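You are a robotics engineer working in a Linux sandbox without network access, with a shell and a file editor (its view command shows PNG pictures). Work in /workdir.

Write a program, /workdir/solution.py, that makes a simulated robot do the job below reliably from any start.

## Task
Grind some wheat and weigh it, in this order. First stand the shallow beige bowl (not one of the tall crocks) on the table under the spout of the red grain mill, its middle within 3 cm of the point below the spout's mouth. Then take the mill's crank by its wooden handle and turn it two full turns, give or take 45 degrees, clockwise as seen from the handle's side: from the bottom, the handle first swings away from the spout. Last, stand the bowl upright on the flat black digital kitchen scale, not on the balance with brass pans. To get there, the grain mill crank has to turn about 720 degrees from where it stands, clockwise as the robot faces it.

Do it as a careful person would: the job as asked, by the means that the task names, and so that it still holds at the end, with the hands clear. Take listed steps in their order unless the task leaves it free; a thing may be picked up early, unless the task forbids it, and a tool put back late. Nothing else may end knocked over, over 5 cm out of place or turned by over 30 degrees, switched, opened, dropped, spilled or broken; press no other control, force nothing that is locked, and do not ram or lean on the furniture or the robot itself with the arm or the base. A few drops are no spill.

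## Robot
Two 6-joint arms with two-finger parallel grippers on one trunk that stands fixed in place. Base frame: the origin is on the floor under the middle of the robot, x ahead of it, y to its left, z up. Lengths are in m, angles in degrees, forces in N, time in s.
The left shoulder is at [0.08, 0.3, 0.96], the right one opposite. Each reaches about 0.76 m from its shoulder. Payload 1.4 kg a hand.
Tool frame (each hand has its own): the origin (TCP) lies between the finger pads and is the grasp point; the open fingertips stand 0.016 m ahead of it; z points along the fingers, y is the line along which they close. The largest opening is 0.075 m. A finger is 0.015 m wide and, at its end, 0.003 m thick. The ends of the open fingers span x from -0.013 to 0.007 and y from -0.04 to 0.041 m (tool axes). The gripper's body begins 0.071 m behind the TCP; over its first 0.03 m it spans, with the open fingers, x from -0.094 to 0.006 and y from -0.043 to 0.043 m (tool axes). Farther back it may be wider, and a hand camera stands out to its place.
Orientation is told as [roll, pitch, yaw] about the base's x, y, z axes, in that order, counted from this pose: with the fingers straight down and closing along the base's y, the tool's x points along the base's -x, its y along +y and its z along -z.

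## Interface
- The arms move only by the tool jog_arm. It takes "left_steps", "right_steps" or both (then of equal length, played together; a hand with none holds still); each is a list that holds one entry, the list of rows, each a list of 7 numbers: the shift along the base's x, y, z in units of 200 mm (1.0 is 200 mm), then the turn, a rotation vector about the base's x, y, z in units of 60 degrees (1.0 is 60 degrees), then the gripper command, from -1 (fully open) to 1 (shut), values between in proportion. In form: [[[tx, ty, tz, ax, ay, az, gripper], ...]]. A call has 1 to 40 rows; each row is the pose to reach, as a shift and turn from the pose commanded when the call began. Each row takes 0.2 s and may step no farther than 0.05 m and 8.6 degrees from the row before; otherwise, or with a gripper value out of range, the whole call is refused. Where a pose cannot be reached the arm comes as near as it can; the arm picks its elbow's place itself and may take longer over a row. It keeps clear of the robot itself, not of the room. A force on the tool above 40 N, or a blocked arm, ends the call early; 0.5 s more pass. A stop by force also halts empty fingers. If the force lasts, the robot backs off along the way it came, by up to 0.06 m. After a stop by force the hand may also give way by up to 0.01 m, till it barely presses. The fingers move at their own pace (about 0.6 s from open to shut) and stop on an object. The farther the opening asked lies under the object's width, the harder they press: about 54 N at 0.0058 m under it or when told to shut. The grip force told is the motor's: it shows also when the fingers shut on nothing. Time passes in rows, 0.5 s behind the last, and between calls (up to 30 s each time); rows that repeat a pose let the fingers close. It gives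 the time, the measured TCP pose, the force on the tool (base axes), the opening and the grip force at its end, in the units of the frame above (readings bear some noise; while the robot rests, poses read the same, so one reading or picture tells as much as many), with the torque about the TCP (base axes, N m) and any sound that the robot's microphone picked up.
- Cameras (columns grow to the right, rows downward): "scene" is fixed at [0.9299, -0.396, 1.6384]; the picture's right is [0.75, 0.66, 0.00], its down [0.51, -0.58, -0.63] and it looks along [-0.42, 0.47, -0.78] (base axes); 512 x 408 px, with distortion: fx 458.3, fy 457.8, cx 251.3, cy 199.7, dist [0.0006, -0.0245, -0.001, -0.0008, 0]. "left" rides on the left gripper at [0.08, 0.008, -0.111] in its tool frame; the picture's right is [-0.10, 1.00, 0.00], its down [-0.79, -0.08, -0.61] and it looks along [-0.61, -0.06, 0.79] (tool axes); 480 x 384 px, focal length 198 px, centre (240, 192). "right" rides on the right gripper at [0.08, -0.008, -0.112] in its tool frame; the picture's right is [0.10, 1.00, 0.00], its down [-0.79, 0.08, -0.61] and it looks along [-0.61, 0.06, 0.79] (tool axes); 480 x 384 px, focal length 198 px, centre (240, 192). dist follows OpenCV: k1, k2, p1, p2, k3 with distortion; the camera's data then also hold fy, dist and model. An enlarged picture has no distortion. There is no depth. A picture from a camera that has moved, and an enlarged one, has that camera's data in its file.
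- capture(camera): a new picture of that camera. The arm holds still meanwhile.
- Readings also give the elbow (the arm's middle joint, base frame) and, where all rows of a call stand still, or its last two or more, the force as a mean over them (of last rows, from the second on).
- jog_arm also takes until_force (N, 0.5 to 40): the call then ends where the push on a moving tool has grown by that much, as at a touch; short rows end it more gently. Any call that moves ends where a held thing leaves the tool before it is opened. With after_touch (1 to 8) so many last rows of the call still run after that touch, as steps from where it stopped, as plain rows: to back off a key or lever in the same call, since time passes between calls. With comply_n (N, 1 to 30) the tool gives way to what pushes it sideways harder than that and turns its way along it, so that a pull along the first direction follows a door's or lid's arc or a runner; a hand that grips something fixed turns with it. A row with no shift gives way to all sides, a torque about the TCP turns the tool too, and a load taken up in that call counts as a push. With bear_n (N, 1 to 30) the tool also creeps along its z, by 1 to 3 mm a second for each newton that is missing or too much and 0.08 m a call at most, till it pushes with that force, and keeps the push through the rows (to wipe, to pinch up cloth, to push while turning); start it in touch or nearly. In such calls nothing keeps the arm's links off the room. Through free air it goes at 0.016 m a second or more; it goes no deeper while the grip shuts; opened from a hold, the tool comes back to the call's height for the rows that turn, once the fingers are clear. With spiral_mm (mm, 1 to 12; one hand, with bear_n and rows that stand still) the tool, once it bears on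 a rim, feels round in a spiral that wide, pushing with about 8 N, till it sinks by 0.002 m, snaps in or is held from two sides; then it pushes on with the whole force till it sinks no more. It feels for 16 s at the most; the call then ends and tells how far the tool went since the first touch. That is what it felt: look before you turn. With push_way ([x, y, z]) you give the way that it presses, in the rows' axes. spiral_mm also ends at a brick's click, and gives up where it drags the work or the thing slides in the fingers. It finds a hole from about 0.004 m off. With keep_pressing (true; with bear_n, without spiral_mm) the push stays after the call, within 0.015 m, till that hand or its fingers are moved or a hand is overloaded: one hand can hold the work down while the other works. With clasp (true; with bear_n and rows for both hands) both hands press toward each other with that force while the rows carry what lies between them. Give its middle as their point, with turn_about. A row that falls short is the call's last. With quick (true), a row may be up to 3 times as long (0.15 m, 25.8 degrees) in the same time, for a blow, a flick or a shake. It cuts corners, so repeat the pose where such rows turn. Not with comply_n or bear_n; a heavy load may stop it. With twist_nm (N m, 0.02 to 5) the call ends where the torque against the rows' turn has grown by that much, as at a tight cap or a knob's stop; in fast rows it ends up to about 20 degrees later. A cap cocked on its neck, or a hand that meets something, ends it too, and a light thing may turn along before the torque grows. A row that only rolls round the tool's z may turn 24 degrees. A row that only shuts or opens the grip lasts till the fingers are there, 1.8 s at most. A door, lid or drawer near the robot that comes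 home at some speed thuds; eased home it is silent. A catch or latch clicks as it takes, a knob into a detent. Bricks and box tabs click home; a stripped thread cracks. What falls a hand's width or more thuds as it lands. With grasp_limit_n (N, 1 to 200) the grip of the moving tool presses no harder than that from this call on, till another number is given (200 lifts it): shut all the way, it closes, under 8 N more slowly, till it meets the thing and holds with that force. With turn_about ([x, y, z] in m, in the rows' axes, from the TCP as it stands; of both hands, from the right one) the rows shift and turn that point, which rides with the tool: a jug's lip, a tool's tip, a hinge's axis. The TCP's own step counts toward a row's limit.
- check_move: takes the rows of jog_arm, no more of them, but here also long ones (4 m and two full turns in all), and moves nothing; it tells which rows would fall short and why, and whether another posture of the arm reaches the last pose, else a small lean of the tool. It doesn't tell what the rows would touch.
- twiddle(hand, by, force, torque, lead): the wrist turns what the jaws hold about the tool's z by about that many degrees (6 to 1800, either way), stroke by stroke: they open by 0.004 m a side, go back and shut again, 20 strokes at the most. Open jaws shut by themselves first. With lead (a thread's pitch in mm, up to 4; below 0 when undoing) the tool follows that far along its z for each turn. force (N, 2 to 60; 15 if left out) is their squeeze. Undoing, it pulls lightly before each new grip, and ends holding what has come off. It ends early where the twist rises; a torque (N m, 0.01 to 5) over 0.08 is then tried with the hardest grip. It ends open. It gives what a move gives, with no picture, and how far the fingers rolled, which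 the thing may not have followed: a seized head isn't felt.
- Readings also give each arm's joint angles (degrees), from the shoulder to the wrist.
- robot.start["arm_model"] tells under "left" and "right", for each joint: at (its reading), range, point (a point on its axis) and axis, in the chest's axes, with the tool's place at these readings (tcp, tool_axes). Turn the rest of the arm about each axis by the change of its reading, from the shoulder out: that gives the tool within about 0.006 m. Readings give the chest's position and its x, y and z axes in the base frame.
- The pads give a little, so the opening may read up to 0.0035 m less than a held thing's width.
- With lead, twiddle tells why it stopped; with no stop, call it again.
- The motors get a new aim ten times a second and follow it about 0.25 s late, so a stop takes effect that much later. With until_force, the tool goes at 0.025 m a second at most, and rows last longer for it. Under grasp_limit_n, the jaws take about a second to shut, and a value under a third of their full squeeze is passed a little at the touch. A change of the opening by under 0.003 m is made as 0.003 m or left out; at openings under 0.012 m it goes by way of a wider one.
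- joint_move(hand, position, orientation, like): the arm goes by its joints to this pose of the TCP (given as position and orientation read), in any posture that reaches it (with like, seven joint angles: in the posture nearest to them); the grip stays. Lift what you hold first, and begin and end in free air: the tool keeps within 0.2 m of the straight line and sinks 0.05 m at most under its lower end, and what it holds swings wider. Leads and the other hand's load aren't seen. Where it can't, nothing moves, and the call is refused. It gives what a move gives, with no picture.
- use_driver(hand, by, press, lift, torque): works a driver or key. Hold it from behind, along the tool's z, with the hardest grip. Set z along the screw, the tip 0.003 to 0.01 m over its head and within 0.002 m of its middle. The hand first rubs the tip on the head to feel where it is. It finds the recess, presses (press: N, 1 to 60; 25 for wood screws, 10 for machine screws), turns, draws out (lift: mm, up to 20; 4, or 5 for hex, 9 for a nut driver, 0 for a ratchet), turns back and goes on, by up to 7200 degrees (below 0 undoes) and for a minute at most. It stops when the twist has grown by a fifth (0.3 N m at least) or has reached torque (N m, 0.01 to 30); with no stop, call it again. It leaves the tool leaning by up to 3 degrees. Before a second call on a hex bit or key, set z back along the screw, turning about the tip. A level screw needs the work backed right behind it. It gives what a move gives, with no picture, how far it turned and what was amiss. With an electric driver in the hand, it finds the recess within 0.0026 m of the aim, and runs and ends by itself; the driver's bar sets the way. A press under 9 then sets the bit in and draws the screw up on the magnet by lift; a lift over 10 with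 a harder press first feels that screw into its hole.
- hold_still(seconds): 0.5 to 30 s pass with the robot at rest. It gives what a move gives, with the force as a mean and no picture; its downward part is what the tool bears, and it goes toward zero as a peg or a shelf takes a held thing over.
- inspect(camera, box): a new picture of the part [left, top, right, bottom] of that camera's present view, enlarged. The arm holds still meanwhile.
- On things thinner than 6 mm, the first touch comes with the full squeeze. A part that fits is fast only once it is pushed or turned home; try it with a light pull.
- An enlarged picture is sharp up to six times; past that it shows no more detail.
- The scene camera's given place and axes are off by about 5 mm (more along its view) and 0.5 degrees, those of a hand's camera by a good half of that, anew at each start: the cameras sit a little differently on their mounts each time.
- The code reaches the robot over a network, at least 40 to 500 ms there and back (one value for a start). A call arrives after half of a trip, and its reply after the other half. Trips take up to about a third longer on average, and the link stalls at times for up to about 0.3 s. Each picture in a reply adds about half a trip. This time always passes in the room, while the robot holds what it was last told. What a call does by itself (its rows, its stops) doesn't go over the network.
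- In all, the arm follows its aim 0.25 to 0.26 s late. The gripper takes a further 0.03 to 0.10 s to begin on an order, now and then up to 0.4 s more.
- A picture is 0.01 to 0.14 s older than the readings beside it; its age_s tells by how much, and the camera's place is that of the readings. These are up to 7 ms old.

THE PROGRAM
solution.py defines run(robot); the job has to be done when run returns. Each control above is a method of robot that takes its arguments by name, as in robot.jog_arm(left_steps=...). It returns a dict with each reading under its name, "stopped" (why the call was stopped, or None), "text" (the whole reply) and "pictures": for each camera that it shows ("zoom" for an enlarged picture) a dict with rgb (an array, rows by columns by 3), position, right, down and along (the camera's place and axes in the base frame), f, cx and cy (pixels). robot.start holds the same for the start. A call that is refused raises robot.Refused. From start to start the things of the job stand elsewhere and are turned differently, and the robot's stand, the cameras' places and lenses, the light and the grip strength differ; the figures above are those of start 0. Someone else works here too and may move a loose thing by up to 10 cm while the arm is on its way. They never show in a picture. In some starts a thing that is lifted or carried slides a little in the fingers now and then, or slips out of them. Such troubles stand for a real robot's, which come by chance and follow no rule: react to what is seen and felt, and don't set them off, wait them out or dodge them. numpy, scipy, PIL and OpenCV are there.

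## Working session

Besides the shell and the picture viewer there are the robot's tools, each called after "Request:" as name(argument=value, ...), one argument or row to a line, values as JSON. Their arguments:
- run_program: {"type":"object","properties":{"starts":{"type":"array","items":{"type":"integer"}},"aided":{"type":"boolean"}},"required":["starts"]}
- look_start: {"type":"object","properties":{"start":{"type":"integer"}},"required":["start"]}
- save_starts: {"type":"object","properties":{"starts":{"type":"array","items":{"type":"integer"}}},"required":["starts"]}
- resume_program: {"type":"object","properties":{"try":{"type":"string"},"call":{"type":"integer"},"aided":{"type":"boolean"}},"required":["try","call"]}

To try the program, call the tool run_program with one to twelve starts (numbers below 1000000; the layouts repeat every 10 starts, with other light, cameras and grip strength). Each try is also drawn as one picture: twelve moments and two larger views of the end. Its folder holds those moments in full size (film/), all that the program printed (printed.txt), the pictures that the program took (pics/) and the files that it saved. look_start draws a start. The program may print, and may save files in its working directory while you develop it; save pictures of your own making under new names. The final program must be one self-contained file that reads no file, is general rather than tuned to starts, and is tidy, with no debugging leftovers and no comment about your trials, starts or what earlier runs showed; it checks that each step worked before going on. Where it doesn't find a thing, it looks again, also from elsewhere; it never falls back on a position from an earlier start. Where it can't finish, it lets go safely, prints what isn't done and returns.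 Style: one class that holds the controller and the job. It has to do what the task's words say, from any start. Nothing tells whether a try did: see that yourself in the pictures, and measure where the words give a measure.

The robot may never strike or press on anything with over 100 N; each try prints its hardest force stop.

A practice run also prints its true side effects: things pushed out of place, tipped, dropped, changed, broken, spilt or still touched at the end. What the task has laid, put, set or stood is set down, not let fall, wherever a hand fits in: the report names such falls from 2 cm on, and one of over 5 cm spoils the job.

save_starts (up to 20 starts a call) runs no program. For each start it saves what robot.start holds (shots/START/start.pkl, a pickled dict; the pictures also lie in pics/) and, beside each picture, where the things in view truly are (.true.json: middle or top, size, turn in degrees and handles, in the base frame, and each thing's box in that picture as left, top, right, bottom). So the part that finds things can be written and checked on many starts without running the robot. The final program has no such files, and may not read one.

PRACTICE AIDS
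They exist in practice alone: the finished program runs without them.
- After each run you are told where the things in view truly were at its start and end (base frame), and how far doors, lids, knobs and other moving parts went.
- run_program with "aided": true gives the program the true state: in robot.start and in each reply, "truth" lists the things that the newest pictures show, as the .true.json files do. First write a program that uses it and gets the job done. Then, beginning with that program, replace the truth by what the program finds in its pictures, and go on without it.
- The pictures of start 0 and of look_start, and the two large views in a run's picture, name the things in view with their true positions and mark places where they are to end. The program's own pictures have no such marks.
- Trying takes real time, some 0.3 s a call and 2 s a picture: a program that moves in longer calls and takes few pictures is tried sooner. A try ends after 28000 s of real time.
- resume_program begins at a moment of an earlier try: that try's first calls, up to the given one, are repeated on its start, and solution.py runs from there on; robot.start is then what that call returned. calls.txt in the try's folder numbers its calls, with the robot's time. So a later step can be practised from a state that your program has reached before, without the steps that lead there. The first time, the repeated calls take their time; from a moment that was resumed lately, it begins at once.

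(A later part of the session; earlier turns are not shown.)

Request:
run_program(
  starts=[30,38,34,42,41,49],
  aided=true,
)

```text
start 30: the program ran to its end; ended at 397 s after 167 calls; force stops 0; side effects: none; picture: runs/014_start30/film.png
truly, at the start (base frame, m): flour bowl middle [0.735, 0.114, 0.871], turned 109.0 degrees; grain mill catching spot top [0.71, 0.185, 0.84], turned -90.0 degrees; grain mill crank middle [0.524, 0.31, 0.952], turned to -0.0 degrees (shut 0.0, open 360.0); kitchen scale pan top [0.676, -0.12, 0.858], turned 90.0 degrees; kitchen scale middle [0.694, -0.12, 0.849], turned 90.0 degrees; left balance tray middle [0.82, -0.355, 0.958], turned to 0.0 degrees (shut -12.0, open 12.0); kitchen scale tare button middle [0.78, -0.065, 0.859], slid to -0.0 (shut 0.0, open 0.002)
truly, at the end (base frame, m): flour bowl middle [0.675, -0.117, 0.889], turned 109.0 degrees; grain mill catching spot top [0.71, 0.185, 0.84], turned -90.0 degrees; grain mill crank middle [0.524, 0.309, 0.952], turned to 719.3 degrees (shut 0.0, open 360.0); kitchen scale pan top [0.676, -0.12, 0.858], turned 90.0 degrees
truly, parts that move: grain mill crank turns from 0 (shut) to 360 (open) degrees: -0 at the start, -0 to 719.3 on the way, 719.3 at the end; left balance tray turns from -12 (shut) to 12 (open) degrees: 0 at the start, 0 to 0 on the way, 0 at the end; kitchen scale tare button slides from 0 (shut) to 2 (open) mm: -0 at the start, -0 to -0 on the way, -0 at the end; utensil drawer slides from 0 (shut) to 319 (open) mm: 0 at the start, 0 to 0 on the way, 0 at the end; balance beam turns from -9 (shut) to 9 (open) degrees: -0 at the start, -0 to -0 on the way, -0 at the end
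> carry:3 > stroke:5  NO:1
The wheat is ground and the bowl stands on the scale.

start 38: the program ran to its end; ended at 346 s after 157 calls; force stops 0; side effects: none; picture: runs/014_start38/film.png
truly, at the start (base frame, m): flour bowl middle [0.767, 0.143, 0.871], turned 175.0 degrees; grain mill catching spot top [0.71, 0.185, 0.84], turned -90.0 degrees; grain mill crank middle [0.524, 0.31, 0.952], turned to -0.0 degrees (shut 0.0, open 360.0); kitchen scale pan top [0.648, -0.12, 0.858], turned 90.0 degrees; kitchen scale middle [0.666, -0.12, 0.849], turned 90.0 degrees; kitchen scale tare button middle [0.752, -0.065, 0.859], slid to -0.0 (shut 0.0, open 0.002); left balance tray middle [0.82, -0.355, 0.958], turned to 0.0 degrees (shut -12.0, open 12.0)
truly, at the end (base frame, m): flour bowl middle [0.644, -0.115, 0.889], turned 173.0 degrees; grain mill catching spot top [0.71, 0.185, 0.84], turned -90.0 degrees; grain mill crank middle [0.524, 0.305, 0.952], turned to 716.5 degrees (shut 0.0, open 360.0); kitchen scale pan top [0.648, -0.12, 0.858], turned 90.0 degrees
truly, parts that move: grain mill crank turns from 0 (shut) to 360 (open) degrees: -0 at the start, -0.2 to 716.5 on the way, 716.5 at the end; kitchen scale tare button slides from 0 (shut) to 2 (open) mm: -0 at the start, -0 to -0 on the way, -0 at the end; left balance tray turns from -12 (shut) to 12 (open) degrees: 0 at the start, 0 to 0 on the way, 0 at the end; utensil drawer slides from 0 (shut) to 319 (open) mm: 0 at the start, 0 to 0 on the way, 0 at the end; balance beam turns from -9 (shut) to 9 (open) degrees: -0 at the start, -0 to -0 on the way, -0 at the end
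> carry:2 > stroke:5
The wheat is ground and the bowl stands on the scale.

start 34: the program ran to its end; ended at 405 s after 165 calls; force stops 0; side effects: none; picture: runs/014_start34/film.png
truly, at the start (base frame, m): flour bowl middle [0.904, -0.306, 0.871], turned -161.0 degrees; grain mill catching spot top [0.704, -0.159, 0.84], turned -135.0 degrees; grain mill crank middle [0.66, 0.061, 0.952], turned to -0.0 degrees (shut 0.0, open 360.0); kitchen scale pan top [0.543, -0.337, 0.858], turned 45.0 degrees; kitchen scale middle [0.556, -0.349, 0.849], turned 45.0 degrees; kitchen scale tare button middle [0.655, -0.371, 0.859], slid to -0.0 (shut 0.0, open 0.002)
truly, at the end (base frame, m): flour bowl middle [0.532, -0.337, 0.889], turned -175.0 degrees; grain mill catching spot top [0.704, -0.159, 0.84], turned -135.0 degrees; grain mill crank middle [0.661, 0.062, 0.952], turned to 720.8 degrees (shut 0.0, open 360.0); kitchen scale pan top [0.543, -0.337, 0.858], turned 45.0 degrees; right balance tray middle [0.223, -0.796, 0.958], turned to 0.0 degrees (shut -12.0, open 12.0); balance beam middle [0.311, -0.707, 0.921], turned to -0.0 degrees (shut -9.0, open 9.0); half kilo weight middle [0.028, -0.792, 0.87], turned -135.0 degrees; left balance tray middle [0.399, -0.619, 0.958], turned to 0.0 degrees (shut -12.0, open 12.0); kitchen balance middle [0.311, -0.707, 0.92], turned -135.0 degrees; two hundred gram weight middle [-0.018, -0.838, 0.862], turned -135.0 degrees; two hundred gram weight middle [-0.057, -0.877, 0.862], turned -135.0 degrees
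truly, parts that move: grain mill crank turns from 0 (shut) to 360 (open) degrees: -0 at the start, -0 to 720.9 on the way, 720.8 at the end; kitchen scale tare button slides from 0 (shut) to 2 (open) mm: -0 at the start, -0 to -0 on the way, -0 at the end; utensil drawer slides from 0 (shut) to 319 (open) mm: 0 at the start, 0 to 0 on the way, 0 at the end; left balance tray turns from -12 (shut) to 12 (open) degrees: 0 at the start, 0 to 0 on the way, 0 at the end; balance beam turns from -9 (shut) to 9 (open) degrees: -0 at the start, -0 to -0 on the way, -0 at the end; right balance tray turns from -12 (shut) to 12 (open) degrees: 0 at the start, 0 to 0 on the way, 0 at the end
> carry:3 > stroke:4  NO:1
The wheat is ground and the bowl stands on the scale.

start 42: the program ran to its end; ended at 587 s after 219 calls; force stops 0; side effects: none; picture: runs/014_start42/film.png
truly, at the start (base frame, m): flour bowl middle [0.762, -0.084, 0.871], turned -42.0 degrees; grain mill catching spot top [0.51, -0.015, 0.84], turned -90.0 degrees; grain mill crank middle [0.324, 0.11, 0.952], turned to -0.0 degrees (shut 0.0, open 360.0); kitchen scale pan top [0.593, -0.32, 0.858], turned 90.0 degrees; kitchen scale middle [0.611, -0.32, 0.849], turned 90.0 degrees; utensil drawer middle [0.586, -0.243, 0.712], slid to 0.0 (shut 0.0, open 0.319); kitchen scale tare button middle [0.697, -0.265, 0.859], slid to -0.0 (shut 0.0, open 0.002); left balance tray middle [0.62, -0.555, 0.958], turned to 0.0 degrees (shut -12.0, open 12.0); bread roll middle [0.636, 0.65, 0.923]; kitchen balance middle [0.62, -0.68, 0.92], turned -90.0 degrees; balance beam middle [0.62, -0.68, 0.921], turned to -0.0 degrees (shut -9.0, open 9.0); napkin drawer middle [0.743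, 0.563, 0.77], slid to -0.0 (shut 0.0, open 0.319)
truly, at the end (base frame, m): flour bowl middle [0.596, -0.319, 0.889], turned -37.0 degrees; grain mill catching spot top [0.51, -0.015, 0.84], turned -90.0 degrees; grain mill crank middle [0.324, 0.109, 0.952], turned to 719.3 degrees (shut 0.0, open 360.0); kitchen scale pan top [0.593, -0.32, 0.858], turned 90.0 degrees
truly, parts that move: grain mill crank turns from 0 (shut) to 360 (open) degrees: -0 at the start, -1.8 to 719.3 on the way, 719.3 at the end; utensil drawer slides from 0 (shut) to 319 (open) mm: 0 at the start, 0 to 0 on the way, 0 at the end; kitchen scale tare button slides from 0 (shut) to 2 (open) mm: -0 at the start, -0 to -0 on the way, -0 at the end; left balance tray turns from -12 (shut) to 12 (open) degrees: 0 at the start, 0 to 0 on the way, 0 at the end; balance beam turns from -9 (shut) to 9 (open) degrees: -0 at the start, -0 to -0 on the way, -0 at the end; napkin drawer slides from 0 (shut) to 319 (open) mm: -0 at the start, -0 to -0 on the way, -0 at the end; right balance tray turns from -12 (shut) to 12 (open) degrees: 0 at the start, 0 to 0 on the way, 0 at the end; coffee mill crank turns from 0 (shut) to 360 (open) degrees: 0 at the start, 0 to 0 on the way, 0 at the end
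> carry:3 > stroke:8  NO:1
The wheat is ground and the bowl stands on the scale.

start 41: the program ran to its end; ended at 348 s after 141 calls; force stops 0; side effects: none; picture: runs/014_start41/film.png
truly, at the start (base frame, m): flour bowl middle [0.669, 0.251, 0.871], turned -67.0 degrees; grain mill catching spot top [0.66, 0.335, 0.84], turned -90.0 degrees; grain mill crank middle [0.474, 0.46, 0.952], turned to -0.0 degrees (shut 0.0, open 360.0); kitchen scale pan top [0.615, 0.03, 0.858], turned 90.0 degrees; kitchen scale middle [0.633, 0.03, 0.849], turned 90.0 degrees; half kilo weight middle [0.63, -0.59, 0.87], turned -90.0 degrees; kitchen balance middle [0.77, -0.33, 0.92], turned -90.0 degrees; balance beam middle [0.77, -0.33, 0.921], turned to -0.0 degrees (shut -9.0, open 9.0); kitchen scale tare button middle [0.719, 0.085, 0.859], slid to -0.0 (shut 0.0, open 0.002); left balance tray middle [0.77, -0.205, 0.958], turned to 0.0 degrees (shut -12.0, open 12.0); right balance tray middle [0.77, -0.455, 0.958], turned to 0.0 degrees (shut -12.0, open 12.0); utensil drawer middle [0.736, 0.107, 0.712], slid to 0.0 (shut 0.0, open 0.319); two hundred gram weight middle [0.63, -0.655, 0.862], turned -90.0 degrees; tool drawer middle [0.736, -0.53, 0.712], slid to 0.0 (shut 0.0, open 0.319)
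truly, at the end (base frame, m): flour bowl middle [0.619, 0.035, 0.889], turned -70.0 degrees; grain mill catching spot top [0.66, 0.335, 0.84], turned -90.0 degrees; grain mill crank middle [0.474, 0.459, 0.952], turned to 719.4 degrees (shut 0.0, open 360.0); kitchen scale pan top [0.615, 0.03, 0.858], turned 90.0 degrees
truly, parts that move: grain mill crank turns from 0 (shut) to 360 (open) degrees: -0 at the start, -0 to 719.4 on the way, 719.4 at the end; balance beam turns from -9 (shut) to 9 (open) degrees: -0 at the start, -0 to -0 on the way, -0 at the end; kitchen scale tare button slides from 0 (shut) to 2 (open) mm: -0 at the start, -0 to -0 on the way, -0 at the end; left balance tray turns from -12 (shut) to 12 (open) degrees: 0 at the start, 0 to 0 on the way, 0 at the end; right balance tray turns from -12 (shut) to 12 (open) degrees: 0 at the start, 0 to 0 on the way, 0 at the end; utensil drawer slides from 0 (shut) to 319 (open) mm: 0 at the start, 0 to 0 on the way, 0 at the end; tool drawer slides from 0 (shut) to 319 (open) mm: 0 at the start, 0 to 0 on the way, 0 at the end
> carry:2 > stroke:5  NO:1
The wheat is ground and the bowl stands on the scale.

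start 49: the program ran to its end; ended at 484 s after 209 calls; force stops 0; side effects: none; picture: runs/014_start49/film.png
truly, at the start (base frame, m): flour bowl middle [0.823, -0.273, 0.871], turned -8.0 degrees; grain mill catching spot top [0.739, -0.124, 0.84], turned -135.0 degrees; grain mill crank middle [0.696, 0.096, 0.952], turned to -0.0 degrees (shut 0.0, open 360.0); kitchen scale pan top [0.489, -0.305, 0.858], turned 45.0 degrees; kitchen scale middle [0.502, -0.318, 0.849], turned 45.0 degrees; kitchen scale tare button middle [0.602, -0.34, 0.859], slid to -0.0 (shut 0.0, open 0.002); utensil drawer middle [0.631, -0.339, 0.712], slid to 0.0 (shut 0.0, open 0.319); left balance tray middle [0.435, -0.583, 0.958], turned to 0.0 degrees (shut -12.0, open 12.0); kitchen balance middle [0.346, -0.672, 0.92], turned -135.0 degrees
truly, at the end (base frame, m): flour bowl middle [0.491, -0.303, 0.889], turned -3.0 degrees; grain mill catching spot top [0.739, -0.124, 0.84], turned -135.0 degrees; grain mill crank middle [0.698, 0.098, 0.952], turned to 721.7 degrees (shut 0.0, open 360.0); kitchen scale pan top [0.489, -0.305, 0.858], turned 45.0 degrees; right balance tray middle [0.258, -0.76, 0.958], turned to 0.0 degrees (shut -12.0, open 12.0); half kilo weight middle [0.064, -0.757, 0.87], turned -135.0 degrees; balance beam middle [0.346, -0.672, 0.921], turned to -0.0 degrees (shut -9.0, open 9.0); two hundred gram weight middle [0.018, -0.803, 0.862], turned -135.0 degrees; left balance tray middle [0.435, -0.583, 0.958], turned to 0.0 degrees (shut -12.0, open 12.0); kitchen balance middle [0.346, -0.672, 0.92], turned -135.0 degrees; two hundred gram weight middle [-0.021, -0.841, 0.862], turned -135.0 degrees; hundred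 gram weight middle [-0.057, -0.877, 0.858], turned -135.0 degrees
truly, parts that move: grain mill crank turns from 0 (shut) to 360 (open) degrees: -0 at the start, -1.6 to 721.7 on the way, 721.7 at the end; kitchen scale tare button slides from 0 (shut) to 2 (open) mm: -0 at the start, -0 to -0 on the way, -0 at the end; utensil drawer slides from 0 (shut) to 319 (open) mm: 0 at the start, 0 to 0 on the way, 0 at the end; left balance tray turns from -12 (shut) to 12 (open) degrees: 0 at the start, 0 to 0 on the way, 0 at the end; dial turns from 0 (shut) to 355 (open) degrees: 0 at the start, 0 to 0 on the way, 0 at the end; balance beam turns from -9 (shut) to 9 (open) degrees: -0 at the start, -0 to -0 on the way, -0 at the end; right balance tray turns from -12 (shut) to 12 (open) degrees: 0 at the start, 0 to 0 on the way, 0 at the end
> carry:3 > stroke:6  NO:1
The wheat is ground and the bowl stands on the scale.
```

```bash
cd /workdir; for s in 30 42 49; do echo == $s; grep -v "move\|settle\|relax\|grip \|park" runs/014_start$s/log.txt | cut -c1-170; done | head -330
```

```text
== 30
[pic 0 call 1 scene] bowl [0.735, 0.114, 0.871] tilt 0 crank -0.0
locate mill any [0.56  0.321 1.04 ] tilt 0 match 0.89
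[pic 1 call 2 scene] bowl [0.735, 0.114, 0.871] tilt 0 crank -0.0
locate bowl any [0.734 0.122 0.84 ] tilt 0 match 0.98
locate scale any [ 0.691 -0.11   0.84 ] tilt 0 match 0.99
> bring_bowl 0.013
  [pic 2 call 3 scene] bowl [0.735, 0.114, 0.871] tilt 0 crank -0.0
  locate bowl near [0.734 0.123 0.84 ] tilt 0 match 0.97
  locate scale near [ 0.691 -0.11   0.84 ] tilt 0 match 0.99
  plan_carry left ease 0.93 tip [0. 0. 0. 0.] style 12 places 230..245 (call 3, t 0.0)
  plan_carry right ease -0.24 tip [0. 0. 0. 0.] style 6 places 155..160 (call 3, t 0.0)
  > carry_bowl left
    go left True P[0.639 0.089 0.955] off[-3  3  1  0  0  1] F[-6  2  0] w0.0499 f0.1 (call 9, t 28.3)
    [pic 3 call 10 scene] bowl [0.765, 0.064, 0.871] tilt 0 crank -0.0
    locate bowl near NO
    locate bowl any [0.764 0.072 0.84 ] tilt 0 match 0.96
  [pic 4 call 16 scene] bowl [0.765, 0.064, 0.871] tilt 0 crank -0.0
  locate bowl near [0.764 0.072 0.84 ] tilt 0 match 0.95
  locate scale near [ 0.691 -0.11   0.84 ] tilt 0 match 0.99
  plan_carry left ease 0.62 tip [14.  7.  0.  0.] style 12 places 210..245 (call 16, t 53.0)
  plan_carry right ease -0.24 tip [14. 14. 14. 14.] style 13 places 260..275 (call 16, t 53.0)
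  > carry_bowl left
    go left True P[0.654 0.061 0.957] off[ 3  1 10 -1 -1  0] F[-2  0  1] w0.0499 f0.2 (call 21, t 79.3)
    [pic 5 call 22 scene] bowl [0.765, 0.064, 0.871] tilt 0 crank -0.0
    locate bowl near [0.764 0.072 0.84 ] tilt 0 match 0.96
      [pic 6 call 23 left] bowl [0.765, 0.064, 0.871] tilt 0 crank -0.0
      measure bowl 0.97 [ 8.6 -8.6 -1.5  1.9 -1.7 -0.7  0. ]
    correct True shift [-7.   9.4  3.6] turn [ 0.5 -0.3 -2.6] crank 0.0 (call 23, t 79.3)
    pinch left True P[0.707 0.029 0.886] off[-1 -1  6  0  0  0] F[-6  1  1] w0.0062 f54.5 (call 29, t 87.5)
    hover left True P[0.686 0.122 0.928] off[-12   3 -26   0   5   0] F[-10   4  -3] w0.006 f53.6 (call 38, t 101.1)
    set_down left None P[0.683 0.123 0.896] off[-1  0  0  0  0  0] F[-1 -1 -1] w0.006 f53.9 (call 40, t 105.4)
    [pic 7 call 41 scene] bowl [0.707, 0.185, 0.874] tilt 4 crank -0.0
    locate bowl near [0.707 0.197 0.84 ] tilt 0 match 0.72
  [pic 8 call 49 scene] bowl [0.706, 0.183, 0.871] tilt 0 crank -0.0
  locate bowl near [0.705 0.192 0.84 ] tilt 0 match 0.97
  locate scale near [ 0.691 -0.11   0.84 ] tilt 0 match 0.99
> grind
  plan_stroke left to 160 (call 49, t 133.8)
  go left True P[0.455 0.335 0.923] off[2 3 3 0 0 1] F[-1  0  3] w0.0746 f0.0 (call 53, t 152.1)
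  [pic 9 call 54 scene] bowl [0.706, 0.183, 0.871] tilt 0 crank -0.0
  locate bowl near [0.705 0.192 0.84 ] tilt 0 match 0.97
    [pic 10 call 55 left] bowl [0.706, 0.183, 0.871] tilt 0 crank -0.0
    measure mill 0.90 [  3.  -11.4  -5.   -0.1   0.2   1.7   0. ]
  correct True shift [-9.5 16.9  9.1] turn [ 1.   1.3 -2.3] crank 0.0 (call 55, t 152.1)
  > stroke left 2.792526803190927
      [pic 11 call 65 left] bowl [0.706, 0.183, 0.871] tilt 0 crank 159.8
      measure mill 0.90 [-4.4 -1.6 14.4 -0.3  2.2  3.   0.7]
    correct True shift [-4.7 11.2  0.1] turn [-1.1 -1.6 -3.1] crank 160.0 (call 65, t 170.1)
  plan_stroke left to 320 (call 65, t 170.1)
  go left True P[0.445 0.357 1.151] off[-4 -4 -1  1 -1  0] F[-3 -4  0] w0.0749 f0.1 (call 69, t 192.2)
  [pic 12 call 70 scene] bowl [0.706, 0.183, 0.871] tilt 0 crank 159.8
  locate bowl near [0.705 0.192 0.84 ] tilt 0 match 0.98
    [pic 13 call 71 left] bowl [0.706, 0.183, 0.871] tilt 0 crank 159.8
    measure mill 0.86 [  7.4 -11.2  -0.4  -0.3   2.2   3.4  -0. ]
  correct True shift [-9.9 14.9  5.7] turn [ 0.4  2.  -2.3] crank 160.0 (call 71, t 192.2)
  > stroke left 5.585053606381854
      [pic 14 call 80 left] bowl [0.706, 0.183, 0.871] tilt 0 crank 321.3
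      measure mill 0.87 [-7.6 -3.7  7.6  0.3  1.6  3.4  0.7]
    correct True shift [-4.4 10.4  2.3] turn [ 0.6 -1.7 -2.5] crank 320.9 (call 80, t 209.6)
  plan_stroke left to 400 (call 80, t 209.6)
  go left True P[0.448 0.241 0.948] off[ 0 -1 -3  0  1  0] F[ 4 -1 -1] w0.0749 f0.1 (call 82, t 222.6)
  [pic 15 call 83 scene] bowl [0.706, 0.183, 0.871] tilt 0 crank 321.3
  locate bowl near [0.705 0.192 0.84 ] tilt 0 match 0.98
    [pic 16 call 84 left] bowl [0.706, 0.183, 0.871] tilt 0 crank 321.3
    measure mill 0.87 [  6.2  -4.5 -10.6   0.2  -1.5   2.2  -0.2]
  correct True shift [-8.9 10.2  9.5] turn [ 1.5  0.8 -2.4] crank 320.7 (call 84, t 222.6)
  > stroke left 6.981317007977318
      [pic 17 call 92 left] bowl [0.706, 0.183, 0.871] tilt 0 crank 396.2
      measure mill 0.81 [-3.8  1.4 14.1  0.2  2.8  0.3 -2.5]
    correct True shift [-6.1  8.3  2.1] turn [ 0.1 -1.5 -3.1] crank 395.4 (call 92, t 235.9)
  plan_stroke left to 560 (call 92, t 235.9)
  go left True P[0.451 0.391 0.938] off[ 0 -1 -3  0  0 -1] F[ 0  1 -5] w0.0749 f0.1 (call 95, t 250.7)
  [pic 18 call 96 scene] bowl [0.706, 0.183, 0.871] tilt 0 crank 396.2
  locate bowl near [0.705 0.192 0.84 ] tilt 0 match 0.98
    [pic 19 call 97 left] bowl [0.706, 0.183, 0.871] tilt 0 crank 396.2
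    measure mill 0.89 [  6.5 -13.1  -4.8  -0.4   0.6   3.3   1.3]
  correct True shift [-10.3  13.9   8.5] turn [ 0.8  1.7 -2.4] crank 396.7 (call 97, t 250.7)
  > stroke left 9.773843811168245
      [pic 20 call 108 left] bowl [0.706, 0.183, 0.871] tilt 0 crank 559.8
      measure mill 0.90 [-7.9 -3.9 12.7 -0.4  1.9  3.2  0.1]
    correct True shift [-3.9  9.9  0.2] turn [-1.  -1.7 -2.7] crank 560.2 (call 108, t 269.4)
  plan_stroke left to 720 (call 108, t 269.4)
  go left True P[0.446 0.278 1.149] off[-2 -2 -2  0  0 -1] F[-4 -2 -2] w0.0749 f0.0 (call 112, t 292.1)
  [pic 21 call 113 scene] bowl [0.706, 0.183, 0.871] tilt 0 crank 559.8
  locate bowl near [0.705 0.192 0.84 ] tilt 0 match 0.97
    [pic 22 call 114 left] bowl [0.706, 0.183, 0.871] tilt 0 crank 559.8
    measure mill 0.90 [  6.9 -11.3  -1.    0.1   2.    3.1   0.2]
  correct True shift [-8.6 14.2  5.6] turn [ 0.4  1.7 -2.2] crank 560.4 (call 114, t 292.1)
  > stroke left 12.566370614359172
      [pic 23 call 123 left] bowl [0.706, 0.183, 0.871] tilt 0 crank 719.3
      measure mill 0.86 [-6.1 -3.7  7.1  0.4  1.6  3.  -0.5]
    correct True shift [-4.5 10.5  2.6] turn [ 0.5 -1.7 -2.6] crank 719.3 (call 123, t 309.0)
> bring_bowl 0.018
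  [pic 24 call 124 scene] bowl [0.706, 0.183, 0.871] tilt 0 crank 719.3
  locate bowl near [0.705 0.192 0.84 ] tilt 0 match 0.97
  locate scale near [ 0.691 -0.11   0.84 ] tilt 0 match 0.99
  plan_carry left ease 0.26 tip [0. 0. 0. 0.] style 13 places 245..200 (call 124, t 309.0)
  plan_carry right ease -0.21 tip [0. 0. 0. 0.] style 13 places 275..235 (call 124, t 309.0)
  > carry_bowl left
    go left True P[0.621 0.127 0.947] off[-2 -1  4  0 -1  0] F[-7  1  0] w0.0494 f0.1 (call 127, t 322.8)
    [pic 25 call 128 scene] bowl [0.706, 0.183, 0.871] tilt 0 crank 719.3
    locate bowl near [0.705 0.192 0.84 ] tilt 0 match 0.97
      [pic 26 call 129 left] bowl [0.706, 0.183, 0.871] tilt 0 crank 719.3
      measure bowl 0.87 [ 1.1  3.9 -5.5 -0.5 -1.4  0.2  0. ]
    correct True shift [-5.1  6.   4.7] turn [ 1.1 -0.4 -2.5] crank 719.3 (call 129, t 322.8)
    pinch left True P[0.682 0.125 0.888] off[ 1  0  9  0 -1  0] F[-3  0  2] w0.0091 f54.1 (call 134, t 329.7)
    hover left True P[ 0.615 -0.137  0.921] off[ -9   8 -32   3   6   1] F[-15  10  -3] w0.0086 f54.2 (call 141, t 345.4)
    [pic 27 call 142 scene] bowl [0.668, -0.103, 0.898] tilt 4 crank 719.3
    locate scale near [ 0.692 -0.11   0.84 ] tilt 0 match 1.00
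    set_down left None P[ 0.617 -0.135  0.913] off[1 2 0 0 0 0] F[ 4 -5 -1] w0.0086 f53.8 (call 144, t 349.2)
    [pic 28 call 145 scene] bowl [0.67, -0.103, 0.891] tilt 3 crank 719.3
    locate bowl near [ 0.667 -0.093  0.858] tilt 0 match 0.99
    plan_carry left ease 0.53 tip [0. 0. 0. 0.] style 13 places 200..200 (call 145, t 349.2)
    hover left True P[ 0.62  -0.149  0.937] off[ -7   6 -30   3   5   1] F[ 0  2 -2] w0.0086 f53.9 (call 155, t 363.5)
    [pic 29 call 156 scene] bowl [0.676, -0.117, 0.913] tilt 3 crank 719.3
    locate scale near [ 0.692 -0.11   0.84 ] tilt 0 match 1.00
    set_down left None P[ 0.622 -0.149  0.912] off[0 0 0 0 0 0] F[-6  2 -1] w0.0086 f54.8 (call 158, t 367.9)
    [pic 30 call 159 scene] bowl [0.675, -0.116, 0.891] tilt 3 crank 719.3
    locate bowl near [ 0.673 -0.107  0.858] tilt 0 match 0.99
  [pic 31 call 167 scene] bowl [0.675, -0.117, 0.889] tilt 0 crank 719.3
  locate bowl near [ 0.672 -0.109  0.858] tilt 0 match 0.99
  locate scale near [ 0.692 -0.11   0.84 ] tilt 0 match 0.99
The wheat is ground and the bowl stands on the scale.
== 42
[pic 0 call 1 scene] bowl [0.762, -0.084, 0.871] tilt 0 crank -0.0
locate mill any [0.368 0.1   1.04 ] tilt 0 match 0.84
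[pic 1 call 2 scene] bowl [0.762, -0.084, 0.871] tilt 0 crank -0.0
locate bowl any [ 0.768 -0.092  0.84 ] tilt 0 match 0.94
locate scale any [ 0.616 -0.332  0.84 ] tilt 0 match 0.96
> bring_bowl 0.013
  [pic 2 call 3 scene] bowl [0.762, -0.084, 0.871] tilt 0 crank -0.0
  locate bowl near [ 0.768 -0.092  0.84 ] tilt 0 match 0.94
  locate scale near [ 0.617 -0.33   0.84 ] tilt 0 match 0.88
  plan_carry left ease -0.23 tip [7. 0. 0. 0.] style 13 places 185..245 (call 3, t 0.0)
  plan_carry right ease 0.62 tip [14.  0.  0.  0.] style 12 places 245..255 (call 3, t 0.0)
  > carry_bowl right
    go right True P[ 0.681 -0.169  0.951] off[-1 -3  3  0  0  0] F[3 1 1] w0.05 f0.0 (call 9, t 29.2)
    [pic 3 call 10 scene] bowl [0.793, 0.001, 0.871] tilt 0 crank -0.0
    locate bowl near NO
    locate bowl any [ 0.799 -0.007  0.84 ] tilt 0 match 0.97
  [pic 4 call 15 scene] bowl [0.793, 0.001, 0.871] tilt 0 crank -0.0
  locate bowl near [ 0.799 -0.007  0.84 ] tilt 0 match 0.97
  locate scale near [ 0.616 -0.33   0.84 ] tilt 0 match 0.89
  plan_carry left ease -0.08 tip [21.  7.  7.  7.] style 12 places 185..260 (call 15, t 50.1)
  plan_carry right ease 0.29 tip [35. 14.  0.  0.] style 12 places 235..270 (call 15, t 50.1)
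  > carry_bowl right
    go right True P[ 0.693 -0.083  0.938] off[ 2 -3  8  0 -1  0] F[0 0 2] w0.05 f0.0 (call 19, t 76.2)
    [pic 5 call 20 scene] bowl [0.793, 0.001, 0.871] tilt 0 crank -0.0
    locate bowl near [ 0.799 -0.007  0.84 ] tilt 0 match 0.98
      [pic 6 call 21 right] bowl [0.793, 0.001, 0.871] tilt 0 crank -0.0
      measure bowl 0.88 [-2.4  7.  -0.2 -0.8 -0.   1.3  0. ]
    correct True shift [ 0.4 -9.8 -1.1] turn [ 0.6 -0.7  1.3] crank 0.0 (call 21, t 76.2)
        [pic 7 call 26 right] bowl [0.793, 0.001, 0.871] tilt 0 crank -0.0
        measure bowl 0.92 [ 0.7 -0.2  2.4  0.1  0.8  0.   0. ]
      correct True shift [-0.4 -9.6 -1.7] turn [-0.  -1.2  1.2] crank 0.0 (call 26, t 82.2)
    pinch right True P[ 0.751 -0.056  0.874] off[ -8  -1 -24  -2   3   0] F[4 1 0] w0.0055 f50.2 (call 31, t 88.8)
    hover right True P[ 0.514 -0.087  0.934] off[-12 -11 -23  -4   4   0] F[-2 -2 -2] w0.0055 f50.9 (call 40, t 105.5)
    set_down right None P[ 0.511 -0.091  0.896] off[ 1 -1  0  0  0  0] F[ 2  1 -1] w0.0055 f49.4 (call 42, t 109.9)
    [pic 8 call 43 scene] bowl [0.502, -0.028, 0.874] tilt 4 crank -0.0
    locate bowl near [ 0.508 -0.033  0.84 ] tilt 0 match 0.97
    plan_carry right ease 0.96 tip [0. 0. 0. 0.] style 12 places 270..265 (call 43, t 109.9)
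    hover right True P[ 0.516 -0.087  0.939] off[-12 -11 -26  -4   4   1] F[ 0 -1 -5] w0.0055 f50.3 (call 48, t 121.1)
    set_down right None P[ 0.513 -0.089  0.897] off[0 0 0 0 0 0] F[ 1  1 -1] w0.0055 f50.4 (call 50, t 126.0)
    [pic 9 call 51 scene] bowl [0.51, -0.025, 0.874] tilt 5 crank -0.0
    locate bowl near [ 0.517 -0.03   0.84 ] tilt 0 match 0.97
  [pic 10 call 58 scene] bowl [0.509, -0.027, 0.871] tilt 0 crank -0.0
  locate bowl near [ 0.514 -0.037  0.84 ] tilt 0 match 0.95
  locate scale near [ 0.616 -0.33   0.84 ] tilt 0 match 0.89
> grind
  plan_stroke left to 50 (call 58, t 150.3)
  go left True P[0.258 0.102 0.951] off[0 0 1 0 0 0] F[ 1  5 -2] w0.075 f0.0 (call 63, t 177.4)
  [pic 11 call 64 scene] bowl [0.509, -0.027, 0.871] tilt 0 crank -0.0
  locate bowl near [ 0.514 -0.037  0.84 ] tilt 0 match 0.94
    [pic 12 call 65 left] bowl [0.509, -0.027, 0.871] tilt 0 crank -0.0
    measure mill 0.75 [-8.3 -0.4 -1.3 -2.8  0.7  3.8  0.2]
  correct True shift [ 7.4 -8.9  2.4] turn [ 1.1 -0.6  4.6] crank 0.2 (call 65, t 177.4)
  > stroke left 0.8726646259971648
      [pic 13 call 75 left] bowl [0.509, -0.027, 0.871] tilt 0 crank 48.7
      measure mill 0.82 [ 3.7  4.4  2.4  0.5  0.9 -1.1 -1.2]
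    correct True shift [  4.1 -10.9   2.2] turn [ 0.3 -0.3  3.3] crank 49.3 (call 75, t 193.6)
  plan_stroke left to 120 (call 75, t 193.6)
  go left True P[0.251 0.218 0.976] off[0 1 1 0 0 1] F[0 1 2] w0.075 f0.0 (call 79, t 216.6)
  [pic 14 call 80 scene] bowl [0.509, -0.027, 0.871] tilt 0 crank 48.7
  locate bowl near [ 0.514 -0.037  0.84 ] tilt 0 match 0.95
    [pic 15 call 81 left] bowl [0.509, -0.027, 0.871] tilt 0 crank 48.7
    measure mill 0.86 [ -2.4 -11.2   1.3  -1.6   1.7   1.6   0.2]
  correct True shift [ 6.3 -4.1  5.5] turn [ 1.6 -0.5  5.8] crank 49.5 (call 81, t 216.6)
  > stroke left 2.0943951023931953
      [pic 16 call 90 left] bowl [0.509, -0.027, 0.871] tilt 0 crank 122.5
      measure mill 0.90 [ 4.1 12.9  5.7  1.6  1.2 -1.9  2.5]
    correct True shift [  3.  -12.5   3.4] turn [ 0.4 -0.6  3.3] crank 122.7 (call 90, t 231.5)
  plan_stroke left to 200 (call 90, t 231.5)
  go left True P[0.253 0.234 1.104] off[ 0 -1  1  0  0  0] F[ 1 -1  2] w0.075 f0.0 (call 95, t 260.0)
  [pic 17 call 96 scene] bowl [0.509, -0.027, 0.871] tilt 0 crank 122.5
  locate bowl near [ 0.514 -0.037  0.84 ] tilt 0 match 0.94
    [pic 18 call 97 left] bowl [0.509, -0.027, 0.871] tilt 0 crank 122.5
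    measure mill 0.88 [ 1.6 -5.6  9.8 -2.7  2.1  1.8  0.4]
  correct True shift [  1.7 -11.2  -0.7] turn [0.9 1.1 6.8] crank 123.1 (call 97, t 260.0)
  > stroke left 3.490658503988659
      [pic 19 call 105 left] bowl [0.509, -0.027, 0.871] tilt 0 crank 198.6
      measure mill 0.87 [ 1.1  3.7  2.3  1.7  1.6 -1.3  0.2]
    correct True shift [  0.5 -11.4   1.1] turn [ 1.  -0.7  4.8] crank 199.1 (call 105, t 274.9)
  plan_stroke left to 310 (call 105, t 274.9)
  go left True P[0.259 0.103 1.142] off[ 1  0 -5  1  1  0] F[-3  0 -4] w0.075 f0.0 (call 109, t 298.8)
  [pic 20 call 110 scene] bowl [0.509, -0.027, 0.871] tilt 0 crank 198.6
  locate bowl near [ 0.514 -0.037  0.84 ] tilt 0 match 0.96
    [pic 21 call 111 left] bowl [0.509, -0.027, 0.871] tilt 0 crank 198.6
    measure mill 0.85 [ 3.  -5.3  5.4 -0.3  1.8  2.1  0.2]
  correct True shift [ -3.  -11.1  -0.2] turn [1.7 1.7 5.9] crank 199.3 (call 111, t 298.8)
  > stroke left 5.410520681182422
      [pic 22 call 121 left] bowl [0.509, -0.027, 0.871] tilt 0 crank 309.6
      measure mill 0.88 [-3.3  1.6  3.   0.4  1.9 -1.1 -1.9]
    correct True shift [  0.9 -10.1   1.7] turn [0.9 0.  4.7] crank 309.0 (call 121, t 317.9)
  plan_stroke left to 420 (call 121, t 317.9)
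  go left True P[0.256 0.044 0.979] off[ 0 -1  2  0  0  0] F[ 1 -2  1] w0.0745 f0.0 (call 124, t 335.8)
  [pic 23 call 125 scene] bowl [0.509, -0.027, 0.871] tilt 0 crank 309.6
  locate bowl near [ 0.514 -0.037  0.84 ] tilt 0 match 0.95
    [pic 24 call 126 left] bowl [0.509, -0.027, 0.871] tilt 0 crank 309.6
    measure mill 0.84 [-0.3 -4.9  2.6 -0.2  0.2  1.5  0.7]
  correct True shift [ 0.9 -8.7 -0.4] turn [1.4 1.2 5.4] crank 309.7 (call 126, t 335.8)
  > stroke left 7.330382858376184
      [pic 25 call 136 left] bowl [0.509, -0.027, 0.871] tilt 0 crank 421.4
      measure mill 0.88 [-5.2  0.7  0.   0.8  1.9  0.3  1.7]
    correct True shift [  6.6 -10.4   4.4] turn [ 0.9 -0.2  4. ] crank 422.4 (call 136, t 353.6)
  plan_stroke left to 490 (call 136, t 353.6)
  go left True P[0.249 0.234 0.994] off[0 1 0 0 1 1] F[0 0 1] w0.0745 f0.0 (call 141, t 380.9)
  [pic 26 call 142 scene] bowl [0.509, -0.027, 0.871] tilt 0 crank 421.4
  locate bowl near [ 0.514 -0.037  0.84 ] tilt 0 match 0.96
    [pic 27 call 143 left] bowl [0.509, -0.027, 0.871] tilt 0 crank 421.4
    measure mill 0.88 [ 0.8 -8.7  3.6 -1.8  1.2  0.8 -0.3]
  correct True shift [ 5.7 -3.9  4.1] turn [ 1.2 -0.5  6.2] crank 422.2 (call 143, t 380.9)
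  > stroke left 8.552113334772214
      [pic 28 call 152 left] bowl [0.509, -0.027, 0.871] tilt 0 crank 493.2
      measure mill 0.87 [ 4.5 10.9  3.2  1.7  1.2 -1.5  3.6]
    correct True shift [  1.7 -11.2   4.3] turn [ 0.5 -0.9  3.8] crank 493.6 (call 152, t 396.1)
  plan_stroke left to 570 (call 152, t 396.1)
  go left True P[0.252 0.22  1.122] off[-2  0  2  0  0  0] F[ 0 -3  2] w0.075 f0.0 (call 157, t 423.9)
  [pic 29 call 158 scene] bowl [0.509, -0.027, 0.871] tilt 0 crank 493.2
  locate bowl near [ 0.514 -0.037  0.84 ] tilt 0 match 0.95
    [pic 30 call 159 left] bowl [0.509, -0.027, 0.871] tilt 0 crank 493.2
    measure mill 0.86 [ 0.9 -5.   9.7 -2.1  1.9  2.1  0.3]
  correct True shift [  1.1 -11.2  -0.3] turn [1.1 1.1 6.7] crank 493.8 (call 159, t 423.9)
  > stroke left 9.948376736367678
      [pic 31 call 167 left] bowl [0.509, -0.027, 0.871] tilt 0 crank 568.0
      measure mill 0.86 [ 1.3  4.   3.5  1.5  1.6 -1.3  0.4]
    correct True shift [ -0.3 -11.7   0.4] turn [ 1.  -0.8  4.9] crank 568.6 (call 167, t 439.1)
  plan_stroke left to 720 (call 167, t 439.1)
  go left True P[0.253 0.074 1.142] off[-1 -1  4 -1  0  0] F[ 1 -2  1] w0.075 f0.0 (call 171, t 463.7)
  [pic 32 call 172 scene] bowl [0.509, -0.027, 0.871] tilt 0 crank 568.0
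  locate bowl near [ 0.514 -0.037  0.84 ] tilt 0 match 0.94
    [pic 33 call 173 left] bowl [0.509, -0.027, 0.871] tilt 0 crank 568.0
    measure mill 0.84 [ 0.9 -5.8  3.3 -0.1  0.6  2.6 -0.5]
  correct True shift [ -0.6 -12.2  -1.4] turn [0.5 1.8 4.8] crank 568.1 (call 173, t 463.7)
  > stroke left 12.566370614359172
      [pic 34 call 184 left] bowl [0.509, -0.027, 0.871] tilt 0 crank 719.3
      measure mill 0.84 [-6.  -6.6  0.7  0.9  1.7  1.5 -0.4]
    correct True shift [ 4.8 -9.3  2.3] turn [ 1.  -0.5  4.2] crank 719.8 (call 184, t 483.5)
> bring_bowl 0.018
  [pic 35 call 185 scene] bowl [0.509, -0.027, 0.871] tilt 0 crank 719.3
  locate bowl near [ 0.514 -0.037  0.84 ] tilt 0 match 0.94
  locate scale near [ 0.616 -0.329  0.84 ] tilt 0 match 0.90
  plan_carry left ease -0.26 tip [0. 0. 0. 0.] style 13 places 245..185 (call 185, t 483.5)
  plan_carry right ease 0.95 tip [0. 0. 0. 0.] style 8 places 210..185 (call 185, t 483.5)
  > carry_bowl right
    go right True P[ 0.436 -0.08   0.972] off[-2 -3  1  0  0  0] F[-6 -3 -3] w0.0505 f0.1 (call 195, t 538.0)
    [pic 36 call 196 scene] bowl [0.509, -0.027, 0.871] tilt 0 crank 719.3
    locate bowl near [ 0.514 -0.037  0.84 ] tilt 0 match 0.94
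      [pic 37 call 197 right] bowl [0.509, -0.027, 0.871] tilt 0 crank 719.3
      measure bowl 0.87 [ -0.9   2.  -10.7  -3.1  -1.2   0.2   0. ]
    correct True shift [-1.3 -7.7  3.2] turn [-0.3  1.9  2.4] crank 719.8 (call 197, t 538.0)
    pinch right True P[ 0.455 -0.057  0.89 ] off[ 2  4 -2  0  0  0] F[3 3 0] w0.0035 f50.2 (call 203, t 547.2)
    hover right True P[ 0.53  -0.322  0.93 ] off[-15   1 -14   0   4   1] F[-10   1  -6] w0.0035 f50.0 (call 209, t 561.9)
    [pic 38 call 210 scene] bowl [0.595, -0.319, 0.905] tilt 4 crank 719.3
    locate scale near [ 0.616 -0.329  0.84 ] tilt 0 match 0.84
    set_down right None P[ 0.532 -0.322  0.913] off[0 0 0 0 0 0] F[-2  0 -1] w0.0035 f50.3 (call 212, t 565.6)
    [pic 39 call 213 scene] bowl [0.598, -0.319, 0.891] tilt 3 crank 719.3
    locate bowl near [ 0.605 -0.326  0.858] tilt 0 match 0.95
  [pic 40 call 219 scene] bowl [0.596, -0.319, 0.889] tilt 0 crank 719.3
  locate bowl near [ 0.602 -0.328  0.858] tilt 0 match 0.97
  locate scale near [ 0.616 -0.329  0.84 ] tilt 0 match 0.83
The wheat is ground and the bowl stands on the scale.
== 49
[pic 0 call 1 scene] bowl [0.823, -0.273, 0.871] tilt 0 crank -0.0
locate mill any [0.716 0.068 1.04 ] tilt 0 match 0.92
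[pic 1 call 2 scene] bowl [0.823, -0.273, 0.871] tilt 0 crank -0.0
locate bowl any [ 0.819 -0.273  0.84 ] tilt 0 match 0.96
locate scale any [ 0.498 -0.318  0.84 ] tilt 0 match 0.97
> bring_bowl 0.013
  [pic 2 call 3 scene] bowl [0.823, -0.273, 0.871] tilt 0 crank -0.0
  locate bowl near [ 0.819 -0.273  0.84 ] tilt 0 match 0.94
  locate scale near [ 0.498 -0.318  0.84 ] tilt 0 match 0.97
  plan_carry left ease -0.80 tip [21. 21. 21. 21.] style 13 places 190..205 (call 3, t 0.0)
  plan_carry right ease 0.51 tip [21. 21. 14.  7.] style 12 places 225..240 (call 3, t 0.0)
  > carry_bowl right
    go right True P[ 0.71  -0.319  0.95 ] off[ 1 -1  8  0 -1  0] F[-7  0  1] w0.05 f0.1 (call 9, t 29.2)
    [pic 3 call 10 scene] bowl [0.823, -0.273, 0.871] tilt 0 crank -0.0
    locate bowl near [ 0.819 -0.273  0.84 ] tilt 0 match 0.97
      [pic 4 call 11 right] bowl [0.823, -0.273, 0.871] tilt 0 crank -0.0
      measure bowl 0.93 [ 4.6  0.6  2.9 -0.8 -2.1  0.2  0. ]
    correct True shift [-4.8 -0.9 -7.7] turn [1.6 1.5 0. ] crank 0.0 (call 11, t 29.2)
        [pic 5 call 15 right] bowl [0.823, -0.273, 0.871] tilt 0 crank -0.0
        measure bowl 0.77 [ 5.9 -1.9 12.4  2.4  4.1 -0.1  0. ]
      correct True shift [-10.3   1.2  -9.5] turn [-1.3 -2.1 -0.6] crank 0.0 (call 15, t 34.8)
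    pinch right False P[ 0.776 -0.323  0.885] off[  0   2 -12   0   1   0] F[ 9  1 -1] w0.05 f0.1 (call 19, t 40.9)
  [pic 6 call 26 scene] bowl [0.823, -0.273, 0.871] tilt 0 crank -0.0
  locate bowl near [ 0.819 -0.273  0.84 ] tilt 0 match 0.96
  locate scale near [ 0.499 -0.319  0.84 ] tilt 0 match 0.98
  plan_carry left ease -0.75 tip [28. 28. 28. 28.] style 13 places 185..205 (call 26, t 64.8)
  plan_carry right ease 0.42 tip [28. 28. 21. 14.] style 5 places 150..155 (call 26, t 64.8)
  > carry_bowl right
    go right True P[ 0.706 -0.259  0.953] off[-1 -3  7  0 -1  0] F[-6  0  1] w0.05 f0.1 (call 30, t 86.2)
    [pic 7 call 31 scene] bowl [0.823, -0.273, 0.871] tilt 0 crank -0.0
    locate bowl near [ 0.819 -0.273  0.84 ] tilt 0 match 0.96
      [pic 8 call 32 right] bowl [0.823, -0.273, 0.871] tilt 0 crank -0.0
      measure bowl 0.93 [-4.6  7.1 -3.6  0.  -3.1  1.4  0. ]
    correct True shift [-3.  -7.6 -9.7] turn [-2.9  0.1  1.5] crank 0.0 (call 32, t 86.2)
        [pic 9 call 38 right] bowl [0.823, -0.273, 0.871] tilt 0 crank -0.0
        measure bowl 0.82 [15.7 15.8 -4.5  0.1 -1.   0.8  0. ]
      correct True shift [-17.2 -24.   -6.2] turn [-3.2  1.1  2.2] crank 0.0 (call 38, t 94.2)
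    pinch right True P[ 0.772 -0.214  0.884] off[-1  0 -2  0  1  0] F[1 0 1] w0.0076 f58.2 (call 41, t 100.0)
    hover right True P[ 0.687 -0.078  0.937] off[-13   0 -25  -1   5   0] F[ 1  0 -1] w0.0074 f58.1 (call 49, t 115.1)
    set_down right None P[ 0.685 -0.078  0.9  ] off[0 0 0 0 0 0] F[0 0 0] w0.0074 f58.2 (call 51, t 119.7)
    [pic 10 call 52 scene] bowl [0.736, -0.119, 0.875] tilt 6 crank -0.0
    locate bowl near [ 0.735 -0.117  0.84 ] tilt 0 match 0.72
    plan_carry right ease 0.59 tip [0. 0. 0. 0.] style 5 places 155..155 (call 52, t 119.7)
    hover right True P[ 0.682 -0.09   0.938] off[-14  -2 -25  -1   6  -1] F[-4  0 -2] w0.0074 f57.8 (call 62, t 137.1)
    set_down right None P[ 0.682 -0.089  0.901] off[0 1 0 0 0 0] F[7 2 1] w0.0074 f57.8 (call 64, t 141.7)
    [pic 11 call 65 scene] bowl [0.732, -0.13, 0.875] tilt 6 crank -0.0
    locate bowl near NO
```

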